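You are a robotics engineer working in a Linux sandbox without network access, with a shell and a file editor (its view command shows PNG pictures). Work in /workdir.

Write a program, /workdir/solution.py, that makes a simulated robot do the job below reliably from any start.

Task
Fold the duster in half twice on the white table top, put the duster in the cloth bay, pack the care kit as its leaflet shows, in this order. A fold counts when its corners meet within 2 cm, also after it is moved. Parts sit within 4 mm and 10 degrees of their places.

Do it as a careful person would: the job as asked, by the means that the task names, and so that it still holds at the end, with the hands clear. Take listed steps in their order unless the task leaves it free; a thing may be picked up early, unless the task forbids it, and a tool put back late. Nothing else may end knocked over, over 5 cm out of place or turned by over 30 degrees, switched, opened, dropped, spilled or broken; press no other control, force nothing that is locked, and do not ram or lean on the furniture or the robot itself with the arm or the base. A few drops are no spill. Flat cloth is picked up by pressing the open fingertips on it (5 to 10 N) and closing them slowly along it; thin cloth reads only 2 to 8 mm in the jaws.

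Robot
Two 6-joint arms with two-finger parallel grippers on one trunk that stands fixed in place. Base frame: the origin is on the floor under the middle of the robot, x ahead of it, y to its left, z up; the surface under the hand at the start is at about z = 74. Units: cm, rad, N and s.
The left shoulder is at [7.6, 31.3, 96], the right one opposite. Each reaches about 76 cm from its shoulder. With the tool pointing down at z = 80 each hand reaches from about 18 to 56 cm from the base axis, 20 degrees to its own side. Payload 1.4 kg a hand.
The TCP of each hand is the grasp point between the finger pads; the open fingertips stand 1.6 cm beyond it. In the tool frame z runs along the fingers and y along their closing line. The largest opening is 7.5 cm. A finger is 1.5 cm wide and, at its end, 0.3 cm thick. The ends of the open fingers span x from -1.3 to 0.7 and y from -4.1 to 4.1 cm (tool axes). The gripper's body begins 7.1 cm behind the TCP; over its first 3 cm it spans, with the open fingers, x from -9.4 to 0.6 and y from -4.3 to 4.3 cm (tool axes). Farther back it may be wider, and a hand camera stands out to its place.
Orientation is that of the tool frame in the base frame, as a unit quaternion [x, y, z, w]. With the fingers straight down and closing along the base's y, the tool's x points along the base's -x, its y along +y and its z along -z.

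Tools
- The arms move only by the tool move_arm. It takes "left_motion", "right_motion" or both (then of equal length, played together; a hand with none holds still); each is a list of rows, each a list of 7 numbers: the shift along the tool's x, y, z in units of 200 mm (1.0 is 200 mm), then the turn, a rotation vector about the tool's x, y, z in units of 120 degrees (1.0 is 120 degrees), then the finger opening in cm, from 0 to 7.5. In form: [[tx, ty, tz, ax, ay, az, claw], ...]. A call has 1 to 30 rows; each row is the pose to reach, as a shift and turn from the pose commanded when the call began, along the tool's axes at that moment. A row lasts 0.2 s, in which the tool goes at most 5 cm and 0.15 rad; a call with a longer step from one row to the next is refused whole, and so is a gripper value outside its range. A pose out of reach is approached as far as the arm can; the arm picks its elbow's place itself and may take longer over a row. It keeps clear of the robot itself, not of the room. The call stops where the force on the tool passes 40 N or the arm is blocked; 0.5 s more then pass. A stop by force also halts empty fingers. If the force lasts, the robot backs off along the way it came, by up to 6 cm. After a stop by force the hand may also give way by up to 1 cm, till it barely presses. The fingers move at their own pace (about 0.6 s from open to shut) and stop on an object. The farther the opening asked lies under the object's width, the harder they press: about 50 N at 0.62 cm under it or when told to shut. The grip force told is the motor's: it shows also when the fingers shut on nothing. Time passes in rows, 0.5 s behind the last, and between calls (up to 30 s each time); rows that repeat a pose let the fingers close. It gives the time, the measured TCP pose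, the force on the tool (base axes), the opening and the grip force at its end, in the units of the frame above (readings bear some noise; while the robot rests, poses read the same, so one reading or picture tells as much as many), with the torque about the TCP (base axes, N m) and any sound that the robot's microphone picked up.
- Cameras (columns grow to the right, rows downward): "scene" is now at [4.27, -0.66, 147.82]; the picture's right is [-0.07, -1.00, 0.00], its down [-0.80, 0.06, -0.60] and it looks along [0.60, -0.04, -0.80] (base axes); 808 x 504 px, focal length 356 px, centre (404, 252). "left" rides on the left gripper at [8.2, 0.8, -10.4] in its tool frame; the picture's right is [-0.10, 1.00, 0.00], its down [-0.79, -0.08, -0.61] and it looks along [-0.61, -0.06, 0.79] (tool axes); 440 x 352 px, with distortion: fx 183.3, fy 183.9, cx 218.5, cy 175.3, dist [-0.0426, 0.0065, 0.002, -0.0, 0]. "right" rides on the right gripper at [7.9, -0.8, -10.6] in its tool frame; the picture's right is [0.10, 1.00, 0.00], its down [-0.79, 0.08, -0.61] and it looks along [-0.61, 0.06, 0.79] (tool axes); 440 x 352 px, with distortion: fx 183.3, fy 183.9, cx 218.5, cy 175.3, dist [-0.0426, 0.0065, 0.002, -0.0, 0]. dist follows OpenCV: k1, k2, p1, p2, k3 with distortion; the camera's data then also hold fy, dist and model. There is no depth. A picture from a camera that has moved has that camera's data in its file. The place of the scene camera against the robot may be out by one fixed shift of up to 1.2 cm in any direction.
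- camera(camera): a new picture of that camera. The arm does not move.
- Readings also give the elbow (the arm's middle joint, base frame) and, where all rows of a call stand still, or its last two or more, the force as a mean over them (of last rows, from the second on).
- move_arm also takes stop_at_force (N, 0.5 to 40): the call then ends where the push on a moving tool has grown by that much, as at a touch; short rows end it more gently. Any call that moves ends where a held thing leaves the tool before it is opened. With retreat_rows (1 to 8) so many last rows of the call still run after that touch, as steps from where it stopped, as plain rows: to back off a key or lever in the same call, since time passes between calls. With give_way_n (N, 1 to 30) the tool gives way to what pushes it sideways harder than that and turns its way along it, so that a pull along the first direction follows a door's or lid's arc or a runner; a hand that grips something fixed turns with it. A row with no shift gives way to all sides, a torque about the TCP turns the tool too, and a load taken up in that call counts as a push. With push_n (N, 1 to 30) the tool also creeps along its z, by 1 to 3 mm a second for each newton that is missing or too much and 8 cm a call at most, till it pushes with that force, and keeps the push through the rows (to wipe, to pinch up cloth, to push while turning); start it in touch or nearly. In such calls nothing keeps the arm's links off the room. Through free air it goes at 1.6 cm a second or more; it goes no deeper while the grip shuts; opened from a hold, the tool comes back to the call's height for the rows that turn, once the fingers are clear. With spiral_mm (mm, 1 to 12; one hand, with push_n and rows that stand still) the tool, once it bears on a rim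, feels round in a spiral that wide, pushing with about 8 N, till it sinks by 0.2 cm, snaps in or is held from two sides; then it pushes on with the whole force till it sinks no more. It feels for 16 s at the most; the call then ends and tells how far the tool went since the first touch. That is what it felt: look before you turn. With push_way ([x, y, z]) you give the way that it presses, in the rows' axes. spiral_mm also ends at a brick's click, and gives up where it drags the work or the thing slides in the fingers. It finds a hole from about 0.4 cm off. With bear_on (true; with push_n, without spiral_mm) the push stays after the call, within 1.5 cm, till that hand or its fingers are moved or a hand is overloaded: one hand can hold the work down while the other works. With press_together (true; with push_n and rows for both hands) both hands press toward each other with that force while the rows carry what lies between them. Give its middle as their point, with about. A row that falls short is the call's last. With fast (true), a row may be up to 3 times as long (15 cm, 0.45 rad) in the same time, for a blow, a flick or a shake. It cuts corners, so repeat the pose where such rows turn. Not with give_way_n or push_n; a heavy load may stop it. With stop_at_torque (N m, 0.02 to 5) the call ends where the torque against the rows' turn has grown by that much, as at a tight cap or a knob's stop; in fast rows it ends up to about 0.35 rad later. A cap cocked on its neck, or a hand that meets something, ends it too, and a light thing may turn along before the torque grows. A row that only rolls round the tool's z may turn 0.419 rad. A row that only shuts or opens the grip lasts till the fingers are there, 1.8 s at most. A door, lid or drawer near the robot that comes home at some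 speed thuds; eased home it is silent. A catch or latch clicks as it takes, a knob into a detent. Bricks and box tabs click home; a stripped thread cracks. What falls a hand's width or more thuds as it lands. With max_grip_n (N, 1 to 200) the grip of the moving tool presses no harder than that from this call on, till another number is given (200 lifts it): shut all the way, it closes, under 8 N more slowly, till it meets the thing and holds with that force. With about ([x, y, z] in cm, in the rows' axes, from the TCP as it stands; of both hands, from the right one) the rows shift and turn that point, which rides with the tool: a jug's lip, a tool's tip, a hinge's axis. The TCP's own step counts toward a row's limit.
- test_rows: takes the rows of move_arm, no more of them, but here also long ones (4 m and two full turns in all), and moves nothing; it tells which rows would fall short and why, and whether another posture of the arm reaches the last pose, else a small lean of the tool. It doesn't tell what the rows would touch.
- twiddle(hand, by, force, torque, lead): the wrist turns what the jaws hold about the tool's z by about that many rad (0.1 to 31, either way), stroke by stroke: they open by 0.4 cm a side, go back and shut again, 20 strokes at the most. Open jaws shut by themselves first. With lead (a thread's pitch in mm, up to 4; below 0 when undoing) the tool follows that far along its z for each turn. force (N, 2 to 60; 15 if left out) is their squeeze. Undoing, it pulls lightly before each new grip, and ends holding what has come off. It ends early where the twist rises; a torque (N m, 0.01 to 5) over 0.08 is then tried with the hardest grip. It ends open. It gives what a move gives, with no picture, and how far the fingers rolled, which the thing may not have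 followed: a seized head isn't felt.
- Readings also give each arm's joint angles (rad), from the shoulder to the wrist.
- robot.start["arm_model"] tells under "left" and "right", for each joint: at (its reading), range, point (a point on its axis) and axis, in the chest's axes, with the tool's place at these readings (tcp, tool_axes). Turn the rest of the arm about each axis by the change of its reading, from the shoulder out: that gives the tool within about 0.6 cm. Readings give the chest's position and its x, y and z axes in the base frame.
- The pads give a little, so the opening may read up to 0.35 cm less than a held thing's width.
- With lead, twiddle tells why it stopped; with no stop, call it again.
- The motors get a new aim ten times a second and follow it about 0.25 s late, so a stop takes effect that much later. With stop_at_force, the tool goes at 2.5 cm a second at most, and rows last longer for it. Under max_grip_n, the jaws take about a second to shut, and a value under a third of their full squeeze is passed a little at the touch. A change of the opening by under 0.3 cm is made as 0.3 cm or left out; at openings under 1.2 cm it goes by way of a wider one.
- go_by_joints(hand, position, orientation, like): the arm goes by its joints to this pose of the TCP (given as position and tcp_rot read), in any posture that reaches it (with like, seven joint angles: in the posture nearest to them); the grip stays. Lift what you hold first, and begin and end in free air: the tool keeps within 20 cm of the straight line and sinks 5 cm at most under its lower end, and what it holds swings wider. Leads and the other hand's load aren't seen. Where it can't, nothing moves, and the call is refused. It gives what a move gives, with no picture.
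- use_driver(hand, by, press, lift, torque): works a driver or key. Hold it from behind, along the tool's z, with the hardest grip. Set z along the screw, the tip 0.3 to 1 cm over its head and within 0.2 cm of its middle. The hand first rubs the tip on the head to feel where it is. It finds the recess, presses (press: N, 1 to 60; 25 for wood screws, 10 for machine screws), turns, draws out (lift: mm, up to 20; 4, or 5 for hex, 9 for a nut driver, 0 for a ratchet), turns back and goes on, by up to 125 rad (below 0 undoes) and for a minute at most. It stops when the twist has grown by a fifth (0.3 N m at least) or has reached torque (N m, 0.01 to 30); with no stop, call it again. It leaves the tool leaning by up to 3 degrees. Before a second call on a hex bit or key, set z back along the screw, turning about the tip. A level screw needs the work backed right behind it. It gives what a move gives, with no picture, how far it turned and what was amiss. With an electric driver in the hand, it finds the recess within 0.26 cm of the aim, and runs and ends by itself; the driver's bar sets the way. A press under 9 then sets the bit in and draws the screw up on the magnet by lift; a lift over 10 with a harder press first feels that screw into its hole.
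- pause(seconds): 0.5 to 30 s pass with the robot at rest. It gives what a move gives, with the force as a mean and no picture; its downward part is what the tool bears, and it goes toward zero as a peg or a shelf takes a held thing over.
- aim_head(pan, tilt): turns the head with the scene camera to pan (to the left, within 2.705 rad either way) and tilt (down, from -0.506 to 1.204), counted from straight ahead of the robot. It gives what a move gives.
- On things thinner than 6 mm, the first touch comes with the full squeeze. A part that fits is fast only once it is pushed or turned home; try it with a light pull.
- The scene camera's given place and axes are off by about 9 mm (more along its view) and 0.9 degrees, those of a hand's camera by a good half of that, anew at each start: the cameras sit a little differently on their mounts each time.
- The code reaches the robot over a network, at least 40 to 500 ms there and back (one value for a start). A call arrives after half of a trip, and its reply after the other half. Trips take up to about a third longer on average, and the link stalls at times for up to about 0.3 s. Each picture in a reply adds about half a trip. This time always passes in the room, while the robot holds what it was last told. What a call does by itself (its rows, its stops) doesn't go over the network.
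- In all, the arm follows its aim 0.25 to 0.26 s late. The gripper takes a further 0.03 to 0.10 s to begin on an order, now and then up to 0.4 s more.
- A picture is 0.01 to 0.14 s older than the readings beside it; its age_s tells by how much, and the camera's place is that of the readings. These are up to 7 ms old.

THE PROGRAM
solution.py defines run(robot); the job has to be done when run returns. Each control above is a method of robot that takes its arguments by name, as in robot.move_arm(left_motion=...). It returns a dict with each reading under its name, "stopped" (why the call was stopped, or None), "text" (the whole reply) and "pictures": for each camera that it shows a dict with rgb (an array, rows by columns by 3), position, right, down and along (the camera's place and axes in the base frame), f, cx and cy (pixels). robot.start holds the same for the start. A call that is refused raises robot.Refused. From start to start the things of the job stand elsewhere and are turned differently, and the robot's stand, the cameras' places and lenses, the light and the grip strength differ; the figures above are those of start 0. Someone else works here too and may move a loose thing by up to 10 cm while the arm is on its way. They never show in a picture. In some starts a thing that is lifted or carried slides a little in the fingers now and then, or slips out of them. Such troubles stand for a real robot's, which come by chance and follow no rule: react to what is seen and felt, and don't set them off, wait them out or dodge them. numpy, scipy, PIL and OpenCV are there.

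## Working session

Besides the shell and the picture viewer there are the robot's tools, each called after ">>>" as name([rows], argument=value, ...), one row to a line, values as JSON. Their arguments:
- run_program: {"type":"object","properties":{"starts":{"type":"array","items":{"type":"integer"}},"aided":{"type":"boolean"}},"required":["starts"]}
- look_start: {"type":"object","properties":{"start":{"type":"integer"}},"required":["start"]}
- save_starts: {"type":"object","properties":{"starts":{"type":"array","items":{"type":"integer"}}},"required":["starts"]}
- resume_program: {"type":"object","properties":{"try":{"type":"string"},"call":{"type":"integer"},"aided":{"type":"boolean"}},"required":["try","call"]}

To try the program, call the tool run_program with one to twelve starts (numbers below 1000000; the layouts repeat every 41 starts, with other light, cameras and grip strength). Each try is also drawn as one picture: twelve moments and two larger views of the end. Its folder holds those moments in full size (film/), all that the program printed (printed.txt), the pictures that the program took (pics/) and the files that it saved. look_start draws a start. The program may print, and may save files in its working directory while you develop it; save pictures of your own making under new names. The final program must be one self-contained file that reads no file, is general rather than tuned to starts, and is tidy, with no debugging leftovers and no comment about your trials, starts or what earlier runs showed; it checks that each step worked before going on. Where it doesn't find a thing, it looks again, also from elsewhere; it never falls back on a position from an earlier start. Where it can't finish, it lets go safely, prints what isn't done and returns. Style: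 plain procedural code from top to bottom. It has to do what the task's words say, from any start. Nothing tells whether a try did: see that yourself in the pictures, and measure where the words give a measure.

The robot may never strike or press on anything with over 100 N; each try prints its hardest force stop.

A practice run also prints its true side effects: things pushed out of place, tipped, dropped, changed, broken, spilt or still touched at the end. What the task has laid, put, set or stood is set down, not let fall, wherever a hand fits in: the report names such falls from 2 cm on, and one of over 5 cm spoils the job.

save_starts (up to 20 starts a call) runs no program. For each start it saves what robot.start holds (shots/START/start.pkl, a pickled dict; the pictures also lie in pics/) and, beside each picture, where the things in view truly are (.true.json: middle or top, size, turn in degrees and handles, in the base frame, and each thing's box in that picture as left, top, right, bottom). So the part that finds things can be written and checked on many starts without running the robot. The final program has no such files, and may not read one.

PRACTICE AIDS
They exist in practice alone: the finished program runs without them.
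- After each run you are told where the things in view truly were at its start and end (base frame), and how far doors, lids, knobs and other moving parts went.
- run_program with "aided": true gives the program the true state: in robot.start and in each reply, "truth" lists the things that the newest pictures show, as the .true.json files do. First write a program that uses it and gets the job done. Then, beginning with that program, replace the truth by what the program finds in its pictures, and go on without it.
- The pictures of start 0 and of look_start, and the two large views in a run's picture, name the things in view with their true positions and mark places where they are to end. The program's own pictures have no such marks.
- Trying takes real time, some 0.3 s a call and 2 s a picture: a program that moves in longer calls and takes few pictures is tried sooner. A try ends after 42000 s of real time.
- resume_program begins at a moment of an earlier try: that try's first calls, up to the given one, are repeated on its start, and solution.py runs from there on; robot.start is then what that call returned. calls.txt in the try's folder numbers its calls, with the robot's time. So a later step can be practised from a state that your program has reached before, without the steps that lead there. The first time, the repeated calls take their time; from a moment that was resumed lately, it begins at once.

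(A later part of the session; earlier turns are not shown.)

```bash
cd /workdir/dev; cat a_core.py f_run.py l2.py
```

```text
"""Folds the duster twice, puts it in the cloth bay and packs the care kit."""
import math
import re

import cv2
import numpy as np
from scipy.optimize import linear_sum_assignment
from scipy.spatial import cKDTree
from scipy.spatial.transform import Rotation

# Lengths are in cm and angles in rad. Poses are (position, axes) in the base frame, corrected by the calibration.
TABLE_Z = 74.0
OPEN = 7.5
UP = np.array([0.0, 0.0, 1.0])
SIDE = {"left": 1.0, "right": -1.0}
TIP = np.array([0.0, 0.0, 1.6])
FINGERS_DOWN = np.diag([-1.0, 1.0, -1.0])

# The arms' build: a yaw joint on a column, three pitch joints, a side joint and a roll joint.
# The columns stand on a plate, given by its front left top corner.
BASE = {"left": np.array([6.0, 30.0, 96.0]), "right": np.array([6.0, -30.0, 96.0])}
PLATE = np.array([16.3, 46.0, 86.0])
WRIST_IN_TOOL = np.array([-4.4, 0.0, -16.64])
UPPER, FORE, WRIST_LINK, SHOULDER_OUT, FORE_BEND = 26.4, 25.22, 7.39, 2.0, 0.2404
LOW = np.array([-2.58, -1.53, 0.55, -1.535, -1.535, -2.059])
HIGH = np.array([2.58, 2.05, 3.054, 1.535, 1.535, 2.059])

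S = {}


class Failed(Exception):
    """A step could not be done."""


# ---------------------------------------------------------------- geometry

def rot(v):
    return cv2.Rodrigues(np.array(v, float))[0]


def rotvec(m):
    return Rotation.from_matrix(m).as_rotvec()


def norm(v):
    return float(np.linalg.norm(v))


def unit(v):
    v = np.asarray(v, float)
    return v / (np.linalg.norm(v, axis=-1, keepdims=True) + 1e-12)


def wrap(angle, period=2 * math.pi):
    return (angle + period / 2) % period - period / 2


def at(xy, z):
    return np.array([xy[0], xy[1], z], float)


def heading(angle):
    return np.array([math.cos(angle), math.sin(angle)])


def angle_of(v):
    return math.atan2(v[1], v[0])


def left_of(v):
    return np.array([-v[1], v[0]])


def chain(a, b):
    return a[0] + a[1] @ b[0], a[1] @ b[1]


def inverse(a):
    return -a[1].T @ a[0], a[1].T


def raised(pose, height):
    return pose[0] + UP * height, pose[1]


def turned(pose, angle):
    return pose[0], pose[1] @ rot([0, 0, angle])


def nudged(pose, change):
    return pose[0] + change[:3], rot(change[3:6]) @ pose[1]


def robust_fit(errors, x, spread, scales):
    """Finds the x near zero (within about spread) that makes most of the errors small; scales narrow down."""
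    x, spread = np.array(x, float), np.asarray(spread, float)
    for scale in scales:
        error = errors(x)
        slope = np.stack([(errors(x + 1e-5 * step) - error) / 1e-5 for step in np.eye(len(x))], 1)
        change = np.zeros(len(x))
        for _ in range(6):
            weighted = slope.T / (scale ** 2 + (error + slope @ change) ** 2)
            change = -np.linalg.solve(weighted @ slope + np.diag(spread ** -2), weighted @ error + x / spread ** 2)
        x += change
    return x


# ---------------------------------------------------------------- the arms' kinematics

def tool(yaw=0.0, pitch=0.0, roll=0.0):
    """Fingers down, then leaning towards the heading yaw by pitch; they close across that heading."""
    return rot([0, 0, yaw]) @ rot([0, -pitch, 0]) @ rot([roll, 0, 0]) @ FINGERS_DOWN


def bearing(hand, p):
    return angle_of(np.asarray(p, float)[:2] - BASE[hand][:2])


def wrist_axes(angles):
    return rot([0, angles[0] - math.pi, 0]) @ rot([angles[1], 0, 0]) @ FINGERS_DOWN @ rot([0, 0, angles[2]])


def wrist_angles(hand, p, R):
    local = rot([0, 0, -bearing(hand, p + R @ WRIST_IN_TOOL)]) @ R
    z = local[:, 2]
    link = unit([z[0], 0, z[2]])
    x = np.array([link[2], 0, -link[0]])
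    return np.array([math.atan2(link[0], link[2]) % (2 * math.pi), math.asin(np.clip(z[1], -1, 1)),
                     math.atan2(np.cross(x, local[:, 0]) @ z, x @ local[:, 0])])


def wrist_pose(hand, p, angles):
    local = wrist_axes(angles)
    across = -(local @ WRIST_IN_TOOL)[1] / max(norm((p - BASE[hand])[:2]), 1e-6)
    return rot([0, 0, bearing(hand, p) - math.asin(np.clip(across, -1, 1))]) @ local


def joints_for(hand, p, R):
    w = p + R @ WRIST_IN_TOOL - BASE[hand]
    aim, side, roll = wrist_angles(hand, p, R)
    out = norm(w[:2]) - WRIST_LINK * math.sin(aim) - SHOULDER_OUT
    high = w[2] - WRIST_LINK * math.cos(aim)
    bend = math.acos(np.clip((out ** 2 + high ** 2 - UPPER ** 2 - FORE ** 2) / (2 * UPPER * FORE), -1, 1))
    shoulder = math.atan2(out, high) - math.atan2(FORE * math.sin(bend), UPPER + FORE * math.cos(bend))
    elbow = bend + FORE_BEND
    return np.array([angle_of(w), shoulder, elbow, wrap(aim - shoulder - elbow), side, roll])


def pose_for(hand, q):
    links = ((UPPER, q[1]), (FORE, q[1] + q[2] - FORE_BEND), (WRIST_LINK, q[1] + q[2] + q[3]))
    wrist = [SHOULDER_OUT + sum(size * math.sin(a) for size, a in links), 0,
             sum(size * math.cos(a) for size, a in links)]
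    turn = rot([0, 0, q[0]])
    R = turn @ wrist_axes([q[1] + q[2] + q[3], q[4], q[5]])
    return BASE[hand] + turn @ wrist - R @ WRIST_IN_TOOL, R


def true_pose(hand, read):
    """Where the tool really is when the motors read this pose."""
    fix = S["fix"][hand]
    return chain(chain(fix["base"], pose_for(hand, joints_for(hand, *read) + fix["joints"])), fix["tool"])


def motor_joints(hand, p, R):
    fix = S["fix"][hand]
    return joints_for(hand, *chain(chain(inverse(fix["base"]), (p, R)), inverse(fix["tool"]))) - fix["joints"]


def margin(hand, p, R, joints=slice(6)):
    """How far the nearest joint is from its limit at this pose; below zero it is out of reach."""
    q = motor_joints(hand, p, R)
    return float(np.minimum(q - LOW, HIGH - q)[joints].min())


# ---------------------------------------------------------------- moving

def note(reply):
    S["last"] = reply
    for hand in SIDE:
        S["read"][hand] = (np.array(reply[hand + "_position"], float),
                           Rotation.from_quat(reply[hand + "_tcp_rot"]).as_matrix())
        S["pose"][hand] = true_pose(hand, S["read"][hand])
    return reply


def resync(*hands):
    """Takes the pose that a hand has reached as the one commanded."""
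    for hand in hands:
        S["sent"][hand], S["aim"][hand] = S["read"][hand], S["pose"][hand]


def other_hand(hand):
    return "left" if hand == "right" else "right"


def gap(hand):
    return S["last"][hand + "_finger_gap"]


def row_of(step, opening):
    return [float(v) for v in (*step[0] / 20, *rotvec(step[1]) / math.radians(120), opening)]


def play(frames, **options):
    """Runs rows given as {hand: (position, axes, opening)}; tells whether all of them ran in full."""
    frames = rows_through(frames, 14.0 if options.get("fast") else 4.6)
    for first in range(0, len(frames), 30):
        chunk = frames[first:first + 30]
        motions, sent = {}, {}
        for hand in chunk[0]:
            motions[hand + "_motion"] = []
            for p, R, opening in (frame[hand] for frame in chunk):
                sent[hand] = pose_for(hand, motor_joints(hand, p, R))
                motions[hand + "_motion"].append(row_of(chain(inverse(S["sent"][hand]), sent[hand]), opening))
        reply = note(S["robot"].move_arm(**motions, **options))
        whole = not reply["stopped"] and "hand out of reach" not in reply["text"]
        for hand, (p, R, opening) in chunk[-1].items():
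            S["grip"][hand], S["sent"][hand], S["aim"][hand] = opening, sent[hand], (p, R)
            if not whole or "push_n" in options or norm(p - S["pose"][hand][0]) > 6:
                resync(hand)
        if not whole:
            print("   PLAY", reply["stopped"], [l for l in reply["text"].split("\n") if "out of reach" in l])  # DEV
            return False
    return True


def rows_through(frames, step=4.6):
    """Fills in rows between frames so that no hand passes the limits of a row."""
    last = {hand: S["aim"][hand] for hand in frames[0]}
    rows = []
    for frame in frames:
        turns = {hand: rotvec(last[hand][1].T @ frame[hand][1]) for hand in frame}
        count = max(1, *(math.ceil(max(norm(frame[hand][0] - last[hand][0]) / step, norm(turns[hand]) / 0.135))
                         for hand in frame))
        for share in np.arange(1, count + 1) / count:
            rows.append({hand: (last[hand][0] + (p - last[hand][0]) * share,
                                last[hand][1] @ rot(turns[hand] * share), opening)
                         for hand, (p, _, opening) in frame.items()})
        last = {hand: frame[hand][:2] for hand in frame}
    return rows


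def reachable_pose(hand, p, angles):
    """The pose with these wrist angles, the fingers leaning outwards as much as the reach needs."""
    for lean in np.arange(0, 1.5, 0.015):
        R = wrist_pose(hand, p, angles - [lean, 0, 0])
        if margin(hand, p, R, slice(1, 4)) > 0.04:
            return R
    return wrist_pose(hand, p, angles)


def frames_along(ways, step=4.0):
    """Frames that take each hand through its list of (position, axes); the hands pass their way points together."""
    last = {hand: (S["aim"][hand][0], wrist_angles(hand, *S["aim"][hand])) for hand in ways}
    frames = []
    for goals in zip(*ways.values()):
        goals = {hand: (p, wrist_angles(hand, p, R)) for hand, (p, R) in zip(ways, goals)}
        count = max(1, *(math.ceil(max(norm(p - last[hand][0]) / step, np.abs(a - last[hand][1]).max() / 0.115))
                         for hand, (p, a) in goals.items()))
        for share in np.arange(1, count + 1) / count:
            frame = {}
            for hand, (p, angles) in goals.items():
                p0, angles0 = last[hand]
                between = p0 + (p - p0) * share
                frame[hand] = (between, reachable_pose(hand, between, angles0 + (angles - angles0) * share),
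                               S["grip"][hand])
            frames.append(frame)
        last = goals
    return frames


def travel(ways, step=4.0, **options):
    return play(frames_along(ways, step), **options)


def accepted(ways):
    """Asks the robot whether the hands could take their ways, from the second pose on, without meeting the robot itself."""
    motions = {hand + "_motion": [row_of(chain(inverse(S["sent"][hand]), pose_for(hand, motor_joints(hand, *pose))),
                                         S["grip"][hand]) for pose in way] for hand, way in ways.items()}
    for rows in motions.values():
        for before, row in zip(rows, rows[1:]):
            if math.dist(before[3:6], row[3:6]) > 1.5:
                row[3:6] = (row[3:6] - 3 * unit(row[3:6])).tolist()
    short = " ".join(re.findall(r"fall short: row ([\d, ]+)", S["robot"].test_rows(**motions)["text"]))
    return all(row == "1" for row in re.findall(r"\d+", short))


def has_room(hand, pose, spare=0.7):
    """Whether the hand keeps clear of the robot's own body at this pose, with some room to spare."""
    p, R = pose
    if p[0] > 33 or p[2] > 98 and abs(p[1]) > 50:
        return True
    half_rolled = turned((p + [10, 0, 8], R), -0.6 * wrist_angles(hand, p, R)[2])
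    return accepted({hand: [half_rolled, (p + [6, 0, 6], R), (p + [0, 0, 3], R), (p - [spare, 0, 0], R)]})


def with_room(hand, pose):
    """The same pose, moved as far ahead as it takes to clear the robot's own body."""
    return next(moved for moved in ((pose[0] + [ahead, 0, 0], pose[1]) for ahead in range(0, 32, 2))
                if has_room(hand, moved))


def straight(hand, p, R=None, step=3.0, rest=0, **options):
    """Moves in a straight line without changing the lean for the sake of reach."""
    frame = {hand: (np.asarray(p, float), S["aim"][hand][1] if R is None else R, S["grip"][hand])}
    return play(rows_through([frame], step) + [frame] * rest, **options)


def set_grip(hands, openings, **options):
    return play([{hand: (*S["aim"][hand], opening) for hand in hands} for opening in openings], **options)


def park(*hands):
    """Lifts the hands and takes them to the sides, out of the scene camera's way."""
    ways = {}
    for hand in hands:
        p, R = S["aim"][hand]
        rest = (np.array([22.0, 52.0 * SIDE[hand], 100.0]), tool(0.9 * SIDE[hand], 0.1))
        if norm(p - rest[0]) > 3:
            up = with_room(hand, (at(p, max(p[2], 94.0)), R))
            ways[hand] = [up, (np.array([max(up[0][0], 30.0), up[0][1], up[0][2]]), R) if abs(p[1]) < 44 else up, rest]
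    if ways and not travel(ways):
        for hand, way in ways.items():
            if not travel({hand: [(S["aim"][hand][0] + [6, 0, 3], S["aim"][hand][1]), way[-1]]}):
                regain_posture(hand, way[-1])


def regain_posture(hand, pose):
    """Takes an arm that is stuck, as with its elbow bent the wrong way, to this pose by its joints."""
    q = motor_joints(hand, *pose)
    p, R = pose_for(hand, q)
    try:
        note(S["robot"].go_by_joints(hand=hand, position=p.tolist(), like=np.insert(q, 2, 0.0).tolist(),
                                     orientation=Rotation.from_matrix(R).as_quat().tolist()))
    except S["robot"].Refused as refusal:
        print("The arm cannot be moved by its joints:", refusal)
    resync(hand)


# ---------------------------------------------------------------- cameras

def camera_of(shot):
    axes = np.array([shot["right"], shot["down"], shot["along"]], float).T
    return {"pose": (np.array(shot["position"], float), Rotation.from_matrix(axes).as_matrix()),
            "f": np.array([shot["f"], shot.get("fy", shot["f"])], float),
            "c": np.array([shot["cx"], shot["cy"]], float),
            "dist": np.array(shot.get("dist", np.zeros(5)), float), "rgb": np.asarray(shot["rgb"], np.uint8)}


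def raw_picture(name):
    reply = S["robot"].camera(camera=name)
    S["truth"] = {t["name"]: t for t in reply.get("truth", [])}  # DEV
    return dict(camera_of(reply["pictures"][name]), name=name, gap=gap(name) if name in SIDE else None)


def calibrated(cam):
    """The same picture with the camera's true pose; of a hand's camera also with the tool's pose at that moment."""
    fix = S["fix"][cam["name"]]
    if cam["name"] == "scene":
        return dict(cam, pose=nudged(cam["pose"], fix))
    held_at = true_pose(cam["name"], chain(cam["pose"], inverse(fix["told mount"])))
    return dict(cam, pose=chain(held_at, fix["mount"]), tool=held_at)


def picture(name):
    return calibrated(raw_picture(name))


def distort(xy, k):
    x, y = xy[..., 0], xy[..., 1]
    r2 = np.minimum(x * x + y * y, 3.5)
    radial = 1 + r2 * (k[0] + r2 * (k[1] + r2 * k[4]))
    return np.stack([x * radial + 2 * k[2] * x * y + k[3] * (r2 + 2 * x * x),
                     y * radial + k[2] * (r2 + 2 * y * y) + 2 * k[3] * x * y], -1)


def project(cam, points):
    q = (np.asarray(points, float) - cam["pose"][0]) @ cam["pose"][1]
    return distort(q[..., :2] / np.maximum(q[..., 2:], 0.01), cam["dist"]) * cam["f"] + cam["c"]


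def sights(cam, pixels):
    """The unit rays through these pixels in the camera's own axes."""
    seen = (np.asarray(pixels, float) - cam["c"]) / cam["f"]
    xy = seen.copy()
    for _ in range(8):
        xy += seen - distort(xy, cam["dist"])
    return unit(np.concatenate([xy, np.ones_like(xy[..., :1])], -1))


def on_plane(cam, pixels, z):
    p, R = cam["pose"]
    rays = sights(cam, pixels) @ R.T
    return p + rays * ((z - p[2]) / np.minimum(rays[..., 2], -1e-3))[..., None]


def sample(image, pixels, outside=None):
    """The image's values at these pixels; beyond its border outside, or else the border's."""
    pixels = np.clip(pixels, -1e4, 1e4).astype(np.float32)
    flat = pixels.reshape(-1, 2)
    padded = np.zeros((-(-len(flat) // 256) * 256, 2), np.float32)
    padded[:len(flat)] = flat
    border = cv2.BORDER_REPLICATE if outside is None else cv2.BORDER_CONSTANT
    values = cv2.remap(image, padded.reshape(-1, 256, 2), None, cv2.INTER_LINEAR, borderMode=border,
                       borderValue=[outside or 0] * 4)
    return values.reshape(-1, *image.shape[2:])[:len(flat)].reshape(pixels.shape[:-1] + image.shape[2:])


# ---------------------------------------------------------------- the job

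CLOTH_STEPS = 90


def start_again(outline):
    """Forgets the folds that have gone wrong, and notes a place where the duster has a free corner."""
    middle, angle, length, width = rectangle_of(outline)
    print("REJECTED", S["folds"], dists())  # DEV
    if S["folds"] == 1:
        S["trailing"] = middle + left_of(heading(angle)) * width / 2 - heading(angle) * length / 2
    else:
        S["trailing"] = open_corner(outline)["tip"]
    was_strip = S["folds"] == 1 and abs(angle) > 1.1 and length > 27 and width < 18
    S.update(folds=0, chance=0.0)
    if was_strip:
        unfold(outline)


def work_on_duster(outline, losses):
    """Makes the next step with the duster as it lies. Tells whether it lies folded in the bay."""
    folds, (middle, angle, _, _) = S["folds"] * (losses < 4 and not S["askew"]), rectangle_of(outline)
    if folds == 3 and is_in_bay(outline) and is_square(outline) and layers_meet({"right": open_corner(outline)}, 2.0):
        return True
    if folds == 2 and is_square(outline) and is_beside_bay(outline):
        stow(outline)
    elif folds == 2 and is_square(outline) and layers_meet({"left": open_corner(outline)}, 2.75):
        slide_to_bay(outline)
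    elif folds == 1 and is_strip(outline):
        (turn_strip if abs(angle) > 0.2 or middle[0] < 47 else second_fold)(outline)
    elif S["folds"]:
        start_again(outline)
    else:
        S["chance"] = min(S["chance"] + 0.5, 5.0)
        spread_more(outline, S["chance"] + 4 * losses)
    return False


def fold_and_stow():
    """Works on the duster, looking at it before each step, till it lies folded in the bay."""
    S.update({"dice": np.random.default_rng(0), "folds": 0, "askew": False, "chance": 0.0, "last step": "", "trailing": S["zone"]})
    losses = 0
    for _ in range(CLOTH_STEPS):
        try:
            withdraw()
            outline = see_cloth("loop")
            note_duster(outline)
            each_round(outline)  # DEV
            if work_on_duster(outline, losses):
                S["duster"] = None
                return
            losses = 0
        except LostHold:
            lost()  # DEV
            lay_aside()
            losses += 1
    raise Failed("the duster does not lie folded in the cloth bay")


def get_ready():
    """Finds everything and makes room for the work."""
    survey_things(calibrate())
    S["caddy's first y"] = S["caddy"][0][1]
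    choose_zone()
    park(*SIDE)
    note_duster(see_cloth())
    bring_pockets_in_reach()
    read_labels()
    park(*SIDE)


def put_caddy_back():
    slide_caddy_sideways(S["caddy's first y"])


def free_hands():
    """After a step that could not be finished: lowers what a hand still holds till it rests, lets go and withdraws."""
    note(S["robot"].pause(seconds=0.5))
    resync(*SIDE)
    for hand in SIDE:
        if gap(hand) > S["grip"][hand] + 0.07 and S["last"][hand + "_gripper_force"] > 8:
            straight(hand, at(S["aim"][hand][0], TABLE_Z + 3), step=0.5, stop_at_force=6)
            set_grip([hand], [min(gap(hand) + 2, OPEN)] * 4)
            straight(hand, *raised(S["aim"][hand], 8.0))
    park(*SIDE)


def attempt(what, step, *arguments):
    """Makes a step of the job. If it fails, frees the hands and says so. Tells whether it is done."""
    try:
        step(*arguments)
        return True
    except (Failed, S["robot"].Refused) as reason:
        print(f"Not done: {what} ({reason}).")
        free_hands()
        return False


def run(robot):
    begin(robot)
    if not attempt("the whole job", get_ready):
        return
    attempt("making room for the duster", clear_zone)
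    attempt("folding the duster and putting it in the cloth bay", fold_and_stow)
    for name in 2 * list(PARTS):
        if name not in S["packed"]:
            attempt(f"packing the part '{name}'", pack, name)
    attempt("putting the caddy back", put_caddy_back)
    park(*SIDE)
    print("In the cloth bay:", "the folded duster." if S["duster"] is None else "nothing.", "Packed:", ", ".join(S["packed"]))

def lost():
    import traceback, sys
    print('LOST', gap('left'), gap('right'), [f.name for f in traceback.extract_tb(sys.exc_info()[2])][1:])

def each_round(outline):
    pickle.dump((outline, tr(), gauge()), open('o%03d.pkl' % _N[0], 'wb'))
    _, angle, _, _ = rectangle_of(outline)
    if S['last']['time'] > S.setdefault('limit', S['last']['time'] + LIMIT) + 300 * (S['folds'] > 0 and not S['askew']): raise Failed('time')
    if S['folds'] == 1 and abs(angle) <= 0.2: print('TURNED', strip_err(heading(angle + math.pi / 2))); mark('turned%d' % _N[0])
    if S['folds'] == 2: mark('packet%d' % _N[0]); print('PACKET')
    if S['folds'] == 3: mark('bay%d' % _N[0]); q = in_caddy_frame(outline) - [BAY_X, 0]; print('INBAY', is_in_bay(outline), q.min(0), q.max(0))

def checked(hand, view, corners, seen, tip):
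    S['far'] = corners
    if S['folds'] == 1: S.pop('layers', None)
    sample_view(view, 'chk%d%s' % (S['folds'], hand), heading(S.get('open corner', 0) - math.pi / 4))
    print('MEASURE', S['folds'], hand, seen and '%.1f %.1f' % (norm(tip - seen['tip']), norm(tip - corners[hand]['tip'])))

def oracle(meet):
    if S['folds'] == 1: print('FOLDED', strip_err(heading(0)), meet)
    print('VERDICT', S['folds'], meet, dists())
    return meet

LIMIT = 850
```

```bash
cd /workdir/dev; sed -n 1,520p e_cloth.py
```

```text
# ---------------------------------------------------------------- seeing the duster

CLOTH = 28.8
CLOTH_Z = TABLE_Z + 0.15
SPACING = 0.25


def cloth_mask(view, pale=False):
    """Which pixels show the orange duster. Seen at a flat angle it is pale; against the caddy's card it must not be."""
    view = leaving_out(view, [placed(PARTS[name]["edges"][0], pose) for name, pose in S["parts"].items()])
    caddy = np.vstack([placed(CADDY["edges"][0] * [1, 1, up], S["caddy"]) for up in (0, 1)])
    off_caddy = leaving_out(view, [caddy])["free"] > 0
    red, yellow, _ = np.moveaxis(cv2.GaussianBlur(view["tones"], (0, 0), 0.6), -1, 0)
    core = (red > 0.26) & (red < 0.72) & (yellow > np.where(off_caddy, 0.3 if pale else 0.52, 0.6))
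    core = cv2.dilate(cv2.morphologyEx(np.uint8(core), cv2.MORPH_OPEN, np.ones((2, 2))), np.ones((5, 5)))
    return core * (red + yellow > np.where(off_caddy, 0.45 if pale else 0.55, 0.9)) * view["free"]


def cloth_outline(view):
    """The duster's outline on the table, anticlockwise in even steps; or None."""
    x, y = (middle + np.arange(-half, half, 0.125) for middle, half in zip(S["table"], TABLE_HALF + 2))
    places = np.stack(np.broadcast_arrays(x, y[:, None], CLOTH_Z), -1)
    covered = sample(np.float32(cloth_mask(view)), project(view, places), 0)
    contours = cv2.findContours(np.uint8(cv2.GaussianBlur(covered, (0, 0), 1.0) > 0.45), cv2.RETR_EXTERNAL,
                                cv2.CHAIN_APPROX_NONE)[0]
    largest = max(contours, key=cv2.contourArea, default=None)
    if largest is None or cv2.contourArea(largest) < 12 * 64:
        return None
    points = places[largest[:, 0, 1], largest[:, 0, 0], :2]
    points = points if cv2.contourArea(largest, oriented=True) > 0 else points[::-1]
    points = sum(np.roll(points, shift, 0) for shift in (-1, 0, 1)) / 3
    way = np.append(0, np.cumsum(np.linalg.norm(np.diff(points, axis=0), axis=1)))
    return np.stack([np.interp(np.arange(0, way[-1], SPACING), way, column) for column in points.T], 1)


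def area_of(outline):
    return cv2.contourArea(np.float32(outline))


def see_cloth(tag=""):
    """The duster's outline from the head; if it does not show there, from the hands that are free."""
    view = look("scene")
    outline = cloth_outline(view)
    top(tag, view, outline)  # DEV
    for hand in SIDE:
        if outline is None and not any(map(has_cloth, SIDE)):
            views = overviews(at(S["zone"] + [8, 20 * SIDE[hand]], TABLE_Z), hand)
            outlines = [cloth_outline(view) for view in views]
            outline = max((one for one in outlines if one is not None), key=area_of, default=None)
    if outline is None:
        raise Failed("the duster is not to be found")
    return outline


def line_of(points):
    """The line through these points: a point on it, its direction, and their mean distance from it."""
    _, sizes, axes = np.linalg.svd(points - points.mean(0), full_matrices=False)
    return points.mean(0), axes[0] * np.sign(axes[0] @ (points[-1] - points[0])), sizes[1] / math.sqrt(len(points))


def leg_of(outline, corner, way, first, last):
    """The outline between two distances from a corner, anticlockwise (way 1) or clockwise."""
    return outline[(corner["index"] + int(way) * np.arange(round(first / SPACING), round(last / SPACING))) % len(outline)]


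def corner_at(outline, index, first, last):
    """The corner at this point of the outline, judged by its legs between two distances from there: its tip, the way
    into the cloth, and a flaw below 1 if it is square. Legs that begin farther off pass over a dog-ear."""
    corner = {"index": index, "tip": outline[index], "legs": last}
    (a, along_a, rough_a), (b, along_b, rough_b) = (line_of(leg_of(outline, corner, way, first, last)) for way in (1, -1))
    angle = wrap(angle_of(along_b) - angle_of(along_a))
    corner["inward"] = heading(angle_of(along_a) + angle % (2 * math.pi) / 2)
    if not 0.6 < angle < 2.5:
        return dict(corner, flaw=9.0)
    crossing = a + along_a * np.linalg.solve(np.column_stack([along_a, -along_b]), b - a)[0]
    blunt = max(0.0, norm(crossing - corner["tip"]) - first + 0.55)
    flaw = norm([(angle - math.pi / 2) / 0.5, max(rough_a, rough_b) / 0.25, blunt / 0.9, 0.6 * (first > 1)])
    tip = corner["tip"] + (crossing - corner["tip"]) * (flaw < 1) * (1.0 if first > 1 else 0.5)
    return dict(corner, tip=tip, flaw=flaw, ear=math.sqrt(2) * np.linalg.norm(outline - tip, axis=1).min())


def corners_of(outline):
    """The corners at all points where the outline sticks out."""
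    ahead, behind = np.roll(outline, -8, 0) - outline, outline - np.roll(outline, 8, 0)
    bend = np.arctan2(behind[:, 0] * ahead[:, 1] - behind[:, 1] * ahead[:, 0], (ahead * behind).sum(1))
    sharpest = np.max([np.roll(bend, shift) for shift in range(-7, 8)], 0)
    legs = [(0.75, 4.75), (2.75, 7.0)] + [(5.5, 11.0)] * (openness(outline) > 0.76)
    return [min((corner_at(outline, i, *leg) for leg in legs), key=lambda corner: corner["flaw"])
            for i in np.nonzero((bend == sharpest) & (bend > 0.6))[0]]


def corner_in(view, corner, reach, z=CLOTH_Z):
    """Fits a right angle to the duster in a close picture, within reach of this corner. Gives it, or None."""
    legs = corner.get("legs", 4.75)
    steps = np.arange(-reach - legs - 1.5, reach + legs + 1.5, 0.1)
    pixels = project(view, np.stack(np.broadcast_arrays(corner["tip"][0] + steps, corner["tip"][1] + steps[:, None], z), -1))
    free = sample(view["free"], pixels, 0)
    inside = cv2.GaussianBlur((2 * sample(np.float32(cloth_mask(view, True)), pixels, 0) - 1) * free, (0, 0), 2.0)
    shifts, best = grid((-reach, -reach), (reach, reach), 0.1), (0.55, None)
    lengths, depths = np.repeat(np.linspace(0.18, 0.95, 13) * legs, 6), np.tile(np.linspace(-0.75, 0.75, 6), 13)
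    for turn in np.linspace(-8, 8, 13) / legs ** 2:
        a, b = (heading(angle_of(corner["inward"]) + turn + side * math.pi / 4) for side in (1, -1))
        probes = np.vstack([np.outer(lengths, a) + np.outer(depths, b), np.outer(lengths, b) + np.outer(depths, a)])
        scores = (sample(inside, (shifts[:, None] + probes - steps[0]) / 0.1) * np.tile(np.sign(depths), 2)).mean(1)
        scores -= 0.02 * np.linalg.norm(shifts, axis=1) + 0.05 * abs(turn)
        if scores.max() > best[0]:
            shift = shifts[scores.argmax()]
            blunt = sample(inside, (shift + np.array([[1.1, 1.1], [1.7, 0.5], [0.5, 1.7]]) @ [a, b] - steps[0]) / 0.1).mean() < 0
            best = (scores.max(), dict(corner, tip=corner["tip"] + shift, inward=unit(a + b), blunt=blunt, fit=scores.max()))
    found = best[1] or corner  # DEV
    keep(view, view["name"] + "_corner", [at(found["tip"] + 3 * k * heading(angle_of(found["inward"]) + s * math.pi / 4), z) for k in (0, 1) for s in (1, -1)])  # DEV
    print("corner", view["name"], "%.2f" % best[0], corner["tip"], found["tip"] - corner["tip"], "%.2f" % wrap(angle_of(found["inward"]) - angle_of(corner["inward"])), near_corner(found["tip"]), "BLUNT" * int(found.get("blunt", 0)))  # DEV
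    return best[1]


def rectangle_of(outline):
    """The rectangle round an outline: its middle, its long side's heading (ahead or to the right), length and width."""
    middle, sizes, angle = cv2.minAreaRect(np.float32(outline))
    angle = wrap(math.radians(angle + 90 * (sizes[1] > sizes[0])) + math.pi / 4, math.pi) - math.pi / 4
    return np.array(middle), angle, max(sizes), min(sizes)


def openness(outline):
    return area_of(outline) / CLOTH ** 2


# ---------------------------------------------------------------- holding the duster

# A scoop has one fingertip on the table this far outside an edge, and the other on the cloth this far inside it.
OUTSIDE, DEEP = 1.2, 4.0
# The hands scoop an edge this far in from its corners, and pinch a corner this far from its tip.
INSET, OFF_TIP = 1.5, 2.7
# Held by a hem, the duster hangs this long. One layer reads less than TWO_LAYERS between the fingers.
HANGS, TWO_LAYERS = 25.8, 0.26
# Laying an end down, the fingers trail by this angle and stop this far short of its place.
TRAIL, HELD = 0.65, 2.3
# The hands keep an edge taut by drawing this much apart.
TAUT = 0.6


class LostHold(Exception):
    """The duster is not in the fingers as it should be."""


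def has_cloth(hand):
    return S["grip"][hand] < 0.5 and gap(hand) > max(0.07, S["grip"][hand] + 0.03)


def tip_of(hand):
    return placed(TIP, S["pose"][hand])


def between_hands():
    return (tip_of("left") - tip_of("right"))[:2]


def holding(hand, spot, height, R, towards=None):
    """The pose with the fingertips at this height over spot, leaning outwards as far as the reach needs."""
    tip = at(spot, S["felt table"][hand] + height)
    axis = at(left_of(heading(bearing(hand, spot)) if towards is None else towards), 0)
    for lean in np.arange(0, 1.2, 0.025):
        leant = rot(-lean * axis) @ R
        if margin(hand, tip - leant @ TIP, leant, slice(1, 4)) > 0.1:
            break
    return tip - leant @ TIP, leant


def pitch_for(span):
    """How far two hands that face each other lean apart, with their fingertips this far from each other."""
    return max(0.22, 1.12 - 0.045 * span)


def facing(end, ahead, span, stations):
    """The ways of both hands, facing each other across a line that runs ahead to end, through stations: how far
    short of that end, how high, and how much the fingers trail."""
    along = left_of(ahead)
    return {hand: [holding(hand, end + side * span / 2 * along - short * ahead, height,
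                           rot(at(along * sum(trail), 0)) @ tool(angle_of(-side * along), pitch_for(span)), ahead)
                   for short, height, *trail in stations] for hand, side in SIDE.items()}


def abreast(stations, span):
    """The same over the zone, through stations (how far from its near end, how high)."""
    return facing(S["zone"], heading(0), span, [(-x, height) for x, height in stations])


def in_caddy_frame(spots):
    return (spots - S["caddy"][0][:2]) @ S["caddy"][1][:2, :2]


def level_at(spot):
    """How high over the table the duster rests at this spot."""
    x, y = in_caddy_frame(spot)
    if abs(x) > CADDY_HALF[0] or abs(y) > CADDY_HALF[1]:
        return 0.0
    return FLOOR_Z if x > BAY_X - BAY_HALF else FOAM_Z


def cloth_obstacles():
    """What a hand has to keep off when it reaches for the duster, which may lie on the caddy or in its bay."""
    things = obstacles(("duster", "caddy", "bay"))
    pieces = [(-11, 0, 6.35, 11, FOAM_Z - 0.6)] + [(BAY_X + 10.8 * x, 10.8 * y, 0.5 + 10.5 * abs(y), 0.5 + 10.5 * abs(x), RIM_Z)
                                                   for x, y in ((1, 0), (-1, 0), (0, 1), (0, -1))]
    for k, (x, y, half_x, half_y, height) in enumerate(pieces):
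        things[k] = (chain(S["caddy"], (np.array([x, y, 0]), np.eye(3))), np.array([half_x, half_y, height]), False)
    return things


def pinching(hand, spot, yaws, pitch):
    """The first pose with both fingertips on spot, closing across one of yaws and clear of everything; or None."""
    things = cloth_obstacles()
    for yaw in yaws:
        for lean in sorted(pitch + np.arange(-0.7, 0.6, 0.1), key=lambda lean: abs(lean - pitch - 0.01)):
            R = tool(yaw, lean)
            pose = (at(spot, TABLE_Z + level_at(spot) + 0.7 * abs(math.sin(lean))) - R @ TIP, R)
            if -0.55 < lean < 0.75 and min(margin(hand, *raised(pose, up)) for up in (0, 5)) > 0.08 and \
                    clearance(placed(hand_points(5.5), raised(pose, 0.3)), things) > 0.6 and has_room(hand, pose):
                return pose
    return None


def hold_at(hand, spot, yaws, pitch, opening=DEEP + OUTSIDE, corner=None, still=(0, 0)):
    """A plan for a pinch, or None if the hand cannot get there. The hand's camera will aim it by the corner. The
    finger on the side that still points to keeps its place while they close."""
    pose = pinching(hand, spot, yaws, pitch)
    return pose and {"pose": pose, "spot": spot, "yaws": np.array(yaws), "pitch": pitch, "opening": opening,
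                     "corner": corner, "still": np.array(still)}


def corner_hold(hand, corner, way, pitch, inset, depth, outside=OUTSIDE):
    """The plan for pinching the edge that leaves a corner anticlockwise (way 1) or clockwise: inset along that edge,
    with one fingertip at this depth inside it and the other one outside."""
    along, inward = (heading(angle_of(corner["inward"]) + side * way * math.pi / 4) for side in (-1, 1))
    return hold_at(hand, corner["tip"] + along * inset + inward * (depth - outside) / 2,
                   angle_of(along) + np.array([0, 0.25, -0.25]), pitch, depth + outside, corner, inward * (outside > 0))


def fit_together(holds):
    """Whether both hands can take their holds, and the poses a little higher, without meeting each other."""
    if not all(holds.values()):
        return False
    poses = {hand: holds[hand]["pose"] for hand in SIDE}
    clouds = [placed(hand_points(5.5), pose) for pose in poses.values()]
    nearer = 0.5 * unit(poses["right"][0] - poses["left"][0]) - [0, 1.2, 0]
    places = {hand: [poses[hand][0] + nearer * side * inward + UP * up
                     for inward, up in ((-6, 14), (1, 14), (1, 9), (1, 5), (1, 0.5))] for hand, side in SIDE.items()}
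    ways = {hand: [(p, reachable_pose(hand, p, wrist_angles(hand, *poses[hand]))) for p in places[hand]] for hand in SIDE}
    return cKDTree(clouds[0]).query(clouds[1])[0].min() > 2.5 and accepted(ways)


def approach(goals):
    """Takes the empty hands over everything to these poses; one after the other if they meet on the way."""
    ways = {hand: way_over(hand, goal) for hand, goal in goals.items()}
    if not travel({hand: way[:1] * (max(map(len, ways.values())) - len(way)) + way for hand, way in ways.items()}):
        withdraw([hand for hand in SIDE if not has_cloth(hand)])
        if not all(go_over(hand, goal) for hand, goal in sorted(goals.items(), key=lambda pair: -pair[1][0][0])):
            raise LostHold


def press(frames, force, **options):
    """Runs the rows with the fingertips pressed on what lies under them."""
    down = np.mean([R.T @ -UP for _, R, _ in frames[0].values()], 0)
    return play(frames, push_n=force, push_way=[float(v) for v in unit(down)], **options)


def give_of(hand, pose):
    """How far a pressed arm gives: outwards, and along its fingers."""
    return 0.018 * (pose[0] - BASE[hand])[:2] + 1.3 * pose[1][:2, 2]


def bear_evenly(poses, force):
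    """Presses the open fingertips down at these poses and rolls the hands till both tips bear alike."""
    shifts = {hand: -give_of(hand, pose) for hand, pose in poses.items()}
    turns = {hand: at(0.025 * left_of(heading(bearing(hand, p))), 0) for hand, (p, R) in poses.items()}
    gains, levers = {hand: 0.02 for hand in poses}, {hand: 0.0 for hand in poses}
    for rows in (7, 3, 3, 3, 3, 3):
        press([{hand: (S["aim"][hand][0] + at(shifts[hand] * share, -0.04 * (k + 1)),
                       rot(turns[hand] * share) @ S["aim"][hand][1], S["grip"][hand]) for hand in poses}
               for k, share in enumerate(np.linspace(0, 1, rows) if rows > 3 else np.ones(rows))], force)
        bearing_well = []
        for hand, pose in poses.items():
            axis = unit(np.cross(pose[1][:, 1], UP))
            twist, load = axis @ S["last"][hand + "_wrist_torque"], S["last"][hand + "_ft_force"][2]
            lever = np.clip(100 * twist / max(load, 3.0) / (S["grip"][hand] / 2), -1, 1)
            gains[hand] *= 0.55 if lever * levers[hand] < -0.1 else 1.0
            shifts[hand], turns[hand] = 0.5 * (placed(TIP, pose) - tip_of(hand))[:2], gains[hand] * lever * axis
            levers[hand] = lever
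            bearing_well.append(abs(lever) < 0.45 and load > 0.7 * force)
            print("   bear", hand, "%.2f" % lever, load, -2 * shifts[hand])  # DEV
        if all(bearing_well):
            break
    for hand, pose in poses.items():
        S["felt table"][hand] = TABLE_Z + np.clip((tip_of(hand) - placed(TIP, pose))[2] - 0.1, -0.7, 0.7)


def pinch(holds, force, lead):
    """Pinches up the cloth as planned and lifts it a little. The soft arms are told to go inwards by lead beforehand."""
    poses, openings = ({hand: hold[key] for hand, hold in holds.items()} for key in ("pose", "opening"))
    if not play(rows_through([{hand: (*raised(pose, up), openings[hand]) for hand, pose in poses.items()}
                              for up in (3.0, 1.2, 0.8)], 3.0)):
        raise LostHold
    behind = {hand: np.clip(S["aim"][hand][0] - S["pose"][hand][0], -0.8, 0.8) for hand in poses}
    play([{hand: (p + behind[hand] * [1, 1, 0.5] + UP * 0.5, R, openings[hand]) for hand, (p, R) in poses.items()}] * 2)
    bear_evenly(poses, force)
    down = {hand: tip_of(hand) - placed(TIP, pose) for hand, pose in poses.items()}  # DEV
    for _ in range(3):
        openings = {hand: min(openings[hand], gap(hand)) * (gap(hand) > 0.5) for hand in poses}
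        shares = [0] * (lead > 0) + [*np.linspace(0, 1, round(max(openings.values()) / 0.4) + 1), 1]
        if press([{hand: (S["aim"][hand][0] + at(holds[hand]["still"] * (lead + share * opening / 2), -0.04 * (k + 1)),
                          S["aim"][hand][1], float(opening * (1 - share))) for hand, opening in openings.items()}
                  for k, share in enumerate(shares)], force):
            break
        lead = 0.0
    S["grip"].update({hand: 0.0 for hand in poses})
    got = {hand: tip_of(hand) - placed(TIP, pose) for hand, pose in poses.items()}  # DEV
    play(rows_through([{hand: (*raised(S["aim"][hand], 4.0), 0.0) for hand in poses}] * 2, 2.0))
    resync(*poses)
    if max(map(gap, poses)) > 0.5:
        set_grip(poses, [0.0] * 4)
    picture(list(poses)[0])  # DEV
    for hand in poses: print("   pinch", hand, placed(TIP, poses[hand])[:2], "open %.1f" % holds[hand]["opening"], "down", down[hand], "got", got[hand], "gap", gap(hand), near_corner3(tip_of(hand)))  # DEV


def aimed(hand, hold, layers, reach=2.5):
    """The same plan after a look with the hand's camera; None if the duster is no longer there, or its corner is
    not found where several layers are to be taken."""
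    view, corner, spot = look(hand), hold["corner"], hold["spot"]
    z = CLOTH_Z + 0.1 * (layers - 1) + level_at(spot)
    seen = corner and corner_in(view, corner, reach, z)
    if seen is None:
        pixels = project(view, np.column_stack([grid(spot - 3.5, spot + 3.5, 0.5), np.full(225, z)]))
        covered = sample(np.float32(cloth_mask(view, True)), pixels, 0).sum()
        return hold if covered >= 0.15 * sample(view["free"], pixels, 0).sum() and layers == 1 else None
    turn = wrap(angle_of(seen["inward"]) - angle_of(corner["inward"]))
    R = rot([0, 0, turn])[:2, :2]
    return hold_at(hand, seen["tip"] + R @ (spot - corner["tip"]), hold["yaws"] + turn, hold["pitch"], hold["opening"],
                   seen, R @ hold["still"]) or (hold if layers == 1 else None)


def hovering(hold):
    """The pose over a hold from which the hand's camera also sees its corner."""
    p, R = hold["pose"]
    to_corner = hold["corner"]["tip"] - hold["spot"] if hold["corner"] else np.zeros(2)
    return p + at(unit(to_corner) * max(0.3 * norm(to_corner), norm(to_corner) - 2.5), 5.0), R


def take_up(holds, force=6, layers=1):
    """The hands go to their holds and pinch up the duster; one that gets nothing tries again, reaching farther in.
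    Gives the holds taken."""
    S["grip"].update({hand: hold["opening"] for hand, hold in holds.items()})
    approach({hand: hovering(hold) for hand, hold in holds.items()})
    hands = list(holds)
    for _ in range(3):
        holds = dict(holds, **{hand: aimed(hand, holds[hand], layers) for hand in hands})
        if not all(holds.values()):
            break
        pinch({hand: holds[hand] for hand in hands}, force, 0.5 * (layers == 2))
        hands = [hand for hand in holds if not has_cloth(hand)]
        if not hands:
            return holds
        for hand in hands:
            hold, (more, steady) = holds[hand], (0.8, 0.5) if layers == 1 else (0.1 * layers, 1.0)
            holds[hand] = dict(hold, opening=min(OPEN, hold["opening"] + more), spot=hold["spot"] + more / 2 * hold["still"],
                               still=steady * hold["still"])
        play([{hand: (*hovering(holds[hand]), holds[hand]["opening"]) for hand in hands}] * 3)
    raise LostHold


def carry_cloth(ways, step=3.0):
    """Takes the hands that hold the duster along their ways. After a stop they go on if they still hold it."""
    frames = rows_through(frames_along(ways, step))
    for _ in range(4):
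        if play(frames) or not all(map(has_cloth, ways)):
            break
        nearest = np.argmin([sum(norm(frame[hand][0] - S["pose"][hand][0]) for hand in ways) for frame in frames])
        frames = frames[min(nearest + 2, len(frames) - 1):]
    if not all(has_cloth(hand) and norm(way[-1][0] - S["pose"][hand][0]) < 8 for hand, way in ways.items()):
        raise LostHold


def let_go(*hands, wide=3.0):
    """Opens the fingers close over the table and lifts them off the cloth."""
    play([{hand: (*raised(S["aim"][hand], 0.05 * k), wide * min(k, 5) / 5) for hand in hands} for k in range(1, 7)])
    travel({hand: [raised(S["aim"][hand], 7.0)] for hand in hands}, step=2.5)


def withdraw(hands=tuple(SIDE)):
    """Takes the hands up and apart, then out of the head's view."""
    ways = {}
    for hand in hands:
        p, R = S["aim"][hand]
        if abs(p[1]) < 40:
            away = p + [max(0.0, 28 - p[0]), 8 * SIDE[hand], 7 * (p[2] < 92)]
            ways[hand] = [(away, wrist_pose(hand, away, wrist_angles(hand, p, R)))]
    if ways:
        travel(ways)
    park(*hands)


def trailing_way(hand):
    """A way that lifts the duster off the table and draws it across the zone, so that its farthest corner trails."""
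    side, here = SIDE[hand], tip_of(hand)[:2]
    first, last = S["zone"] + [7, -16 * side], S["zone"] + [12, 18 * side]
    way = [(here, 8 + 2 * level_at(here)), (0.6 * here + 0.4 * (S["zone"] + [12, 0]), 28), (first + [2, 6 * side], 39), (first, 39),
           (0.9 * first + 0.1 * last, 34), (0.1 * first + 0.9 * last, 4), (last, 2)]
    return [holding(hand, spot, height, tool(-0.7 * side, 0.3)) for spot, height in way]


def lay_aside():
    """After a mishap: lays down in the zone what a hand still holds, and takes the hands away."""
    resync(*SIDE)
    holders = [hand for hand in SIDE if has_cloth(hand)]
    high = any(tip_of(hand)[2] > TABLE_Z + 8 for hand in holders)
    if len(holders) == 2 and high:
        travel(abreast([(2, 20), (20, 2)], max(11.0, norm(between_hands()) - 1)))
    empty = [hand for hand in SIDE if hand not in holders]
    S["grip"].update({hand: 3.0 for hand in empty})
    withdraw(empty)
    if len(holders) == 1 and high:
        travel({holders[0]: trailing_way(holders[0])})
    if holders:
        travel({hand: [raised(S["aim"][hand], min(0.0, TABLE_Z + level_at(tip_of(hand)[:2]) + 2 - tip_of(hand)[2]))]
                for hand in holders})
        let_go(*holders)
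    withdraw()


# ---------------------------------------------------------------- spreading the duster

def hanging_stations(x):
    """Stations that lift the duster from where the hands hold it till it hangs free at x."""
    here = (tip_of("left") + tip_of("right"))[0] / 2 - S["zone"][0]
    return [(0.85 * here + 0.15 * x, 13), (0.4 * here + 0.6 * x, 25), (x, HANGS + 4)]


def lay_out(span, length=None):
    """Lifts the duster by both hands and lays it down going away from the robot, so that its lower end trails.
    If it is not known how long it hangs, the hands first draw it taut."""
    first, last = (max(21.0 - S["zone"][0], -7), (1.5, 1.6)) if length else (-4.0, (3, 2.2))
    carry_cloth(abreast(hanging_stations(first), span))
    while span - norm(between_hands()) < 1.2 and span < 40 and not length:
        span += 2.5
        carry_cloth(abreast([(first, HANGS + 4)], span))
    if not length:
        span = norm(between_hands())
        length = HANGS - 6 * (span > 31)
    print("taut at", round(norm(between_hands()), 1), gap("left"), gap("right"))  # DEV
    # The lower end first only grazes the table, so that it trails and does not tuck under.
    graze = [(first, length + 0.8)] * 4 + [(5, length - 0.9), (9, length - 3)]
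    carry_cloth(abreast(graze + [(length + last[0], last[1])], span), 2.0)
    S["trailing"] = S["zone"]


def edge_hold(hand, corner, way, pitch, top_only):
    """The plan for taking an edge at its corner, or beside a dog-ear. With both fingertips on the cloth it takes only
    the top layer."""
    inset = corner["ear"] + 1 if corner.get("ear", 0) > 2.4 else INSET
    return corner_hold(hand, corner, way, pitch, *((inset + 0.6, 5.7, -0.5) if top_only else (inset, DEEP)))


def by_edge(outline, corners):
    """Hangs the duster by the corners of an edge that faces the robot. If it lay open, it is then folded in half;
    else it is laid out again."""
    top_only, pitch = openness(outline) < 0.6, pitch_for(norm(corners["left"]["tip"] - corners["right"]["tip"]) - 2 * INSET)
    holds = {hand: edge_hold(hand, corner, SIDE[hand], pitch, top_only) for hand, corner in corners.items()}
    if not fit_together(holds):
        return False
    top("edge", pts=[hold["spot"] for hold in holds.values()], outline=outline); print("EDGE", top_only)  # DEV
    if openness(outline) > 0.72: mark("edge%d" % _N[0])  # DEV
    seen = [hold["corner"] for hold in take_up(holds).values()]
    length, span = norm(seen[0]["tip"] - seen[1]["tip"]), norm(between_hands())
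    whole = openness(outline) > 0.72 and length > CLOTH - 0.6 and span > 25 and not any(corner.get("blunt", True) for corner in seen)
    print("   edge %.2f span %.2f" % (length, span), whole, gap("left"), gap("right"))  # DEV
    if not (whole and max(map(gap, SIDE)) < TWO_LAYERS and first_fold(span + TAUT)):
        lay_out(span, HANGS - top_only)
        smooth_far_hem()
    return True


def smooth_far_hem():
    """Lets go of the hem by which the duster was laid out, and pats its corners flat."""
    held = (tip_of("left") + tip_of("right"))[:2] / 2
    slip_off(heading(0), min(5.0, S["table"][0] + 9 - held[0]))
    far = {hand: corner_in(look(hand), corner, 2.0) for hand, corner in end_corners(held + [HELD, 0], heading(0), CLOTH).items()}
    print("SMOOTH", tr())  # DEV
    if any(far.values()):
        pat({hand: corner for hand, corner in far.items() if corner})


def turn_out(near, far, holds, mirrored):
    """The near hand takes a corner, the other one the edge beside it. They hang the duster and lay it out sideways,
    so that the corner's other edge comes to face the robot."""
    take_up(holds)
    side, span = SIDE[near], np.clip(norm(between_hands()), 17.0, 19.5)
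    across, out = heading(-0.44 * side), heading(1.13 * side)
    inner = np.array([max(32.5, S["zone"][0] + 3), max(-10.0, S["table"][1] - 7) if near == "left" else 10.0])
    start, way = (inner - out * 2, out) if mirrored else (inner + out * (HANGS + 3), -out)

    def ways(stations):
        return {near: [holding(near, spot, height, tool(angle_of(across), 0.3)) for spot, height in stations],
                far: [holding(far, spot + span * across, max(height, 3.5), tool(bearing(far, spot + span * across)))
                      for spot, height in stations]}

    carry_cloth({hand: [raised(S["aim"][hand], 8.0)] for hand in SIDE})
    carry_cloth(ways([(start + 8 * way + [2, 0], HANGS + 6), (start, HANGS + 6)]))
    stations = ((0, HANGS + 1.5), (2, HANGS - 1), (HANGS + 1, 3.5), (HANGS + 4, 0.8))
    carry_cloth(ways([(start + way * gone, height) for gone, height in stations]))
    let_go(*SIDE, wide=5.0)
    S["trailing"] = start


def by_corner(outline, corner, way):
    """Takes a square corner and the straight edge that leaves it this way round."""
    leg = leg_of(outline, corner, way, 0, 26)
    near, far = sorted(SIDE, key=lambda hand: SIDE[hand] * (leg[81] - corner["tip"])[1])
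    at_corner = edge_hold(near, corner, way, 0.3, openness(outline) < 0.6)
    for k in (81, 89, 73, 95) if at_corner else ():
        spot = leg[k] + 3.0 * way * left_of(unit(leg[k + 8] - leg[k - 8]))
```

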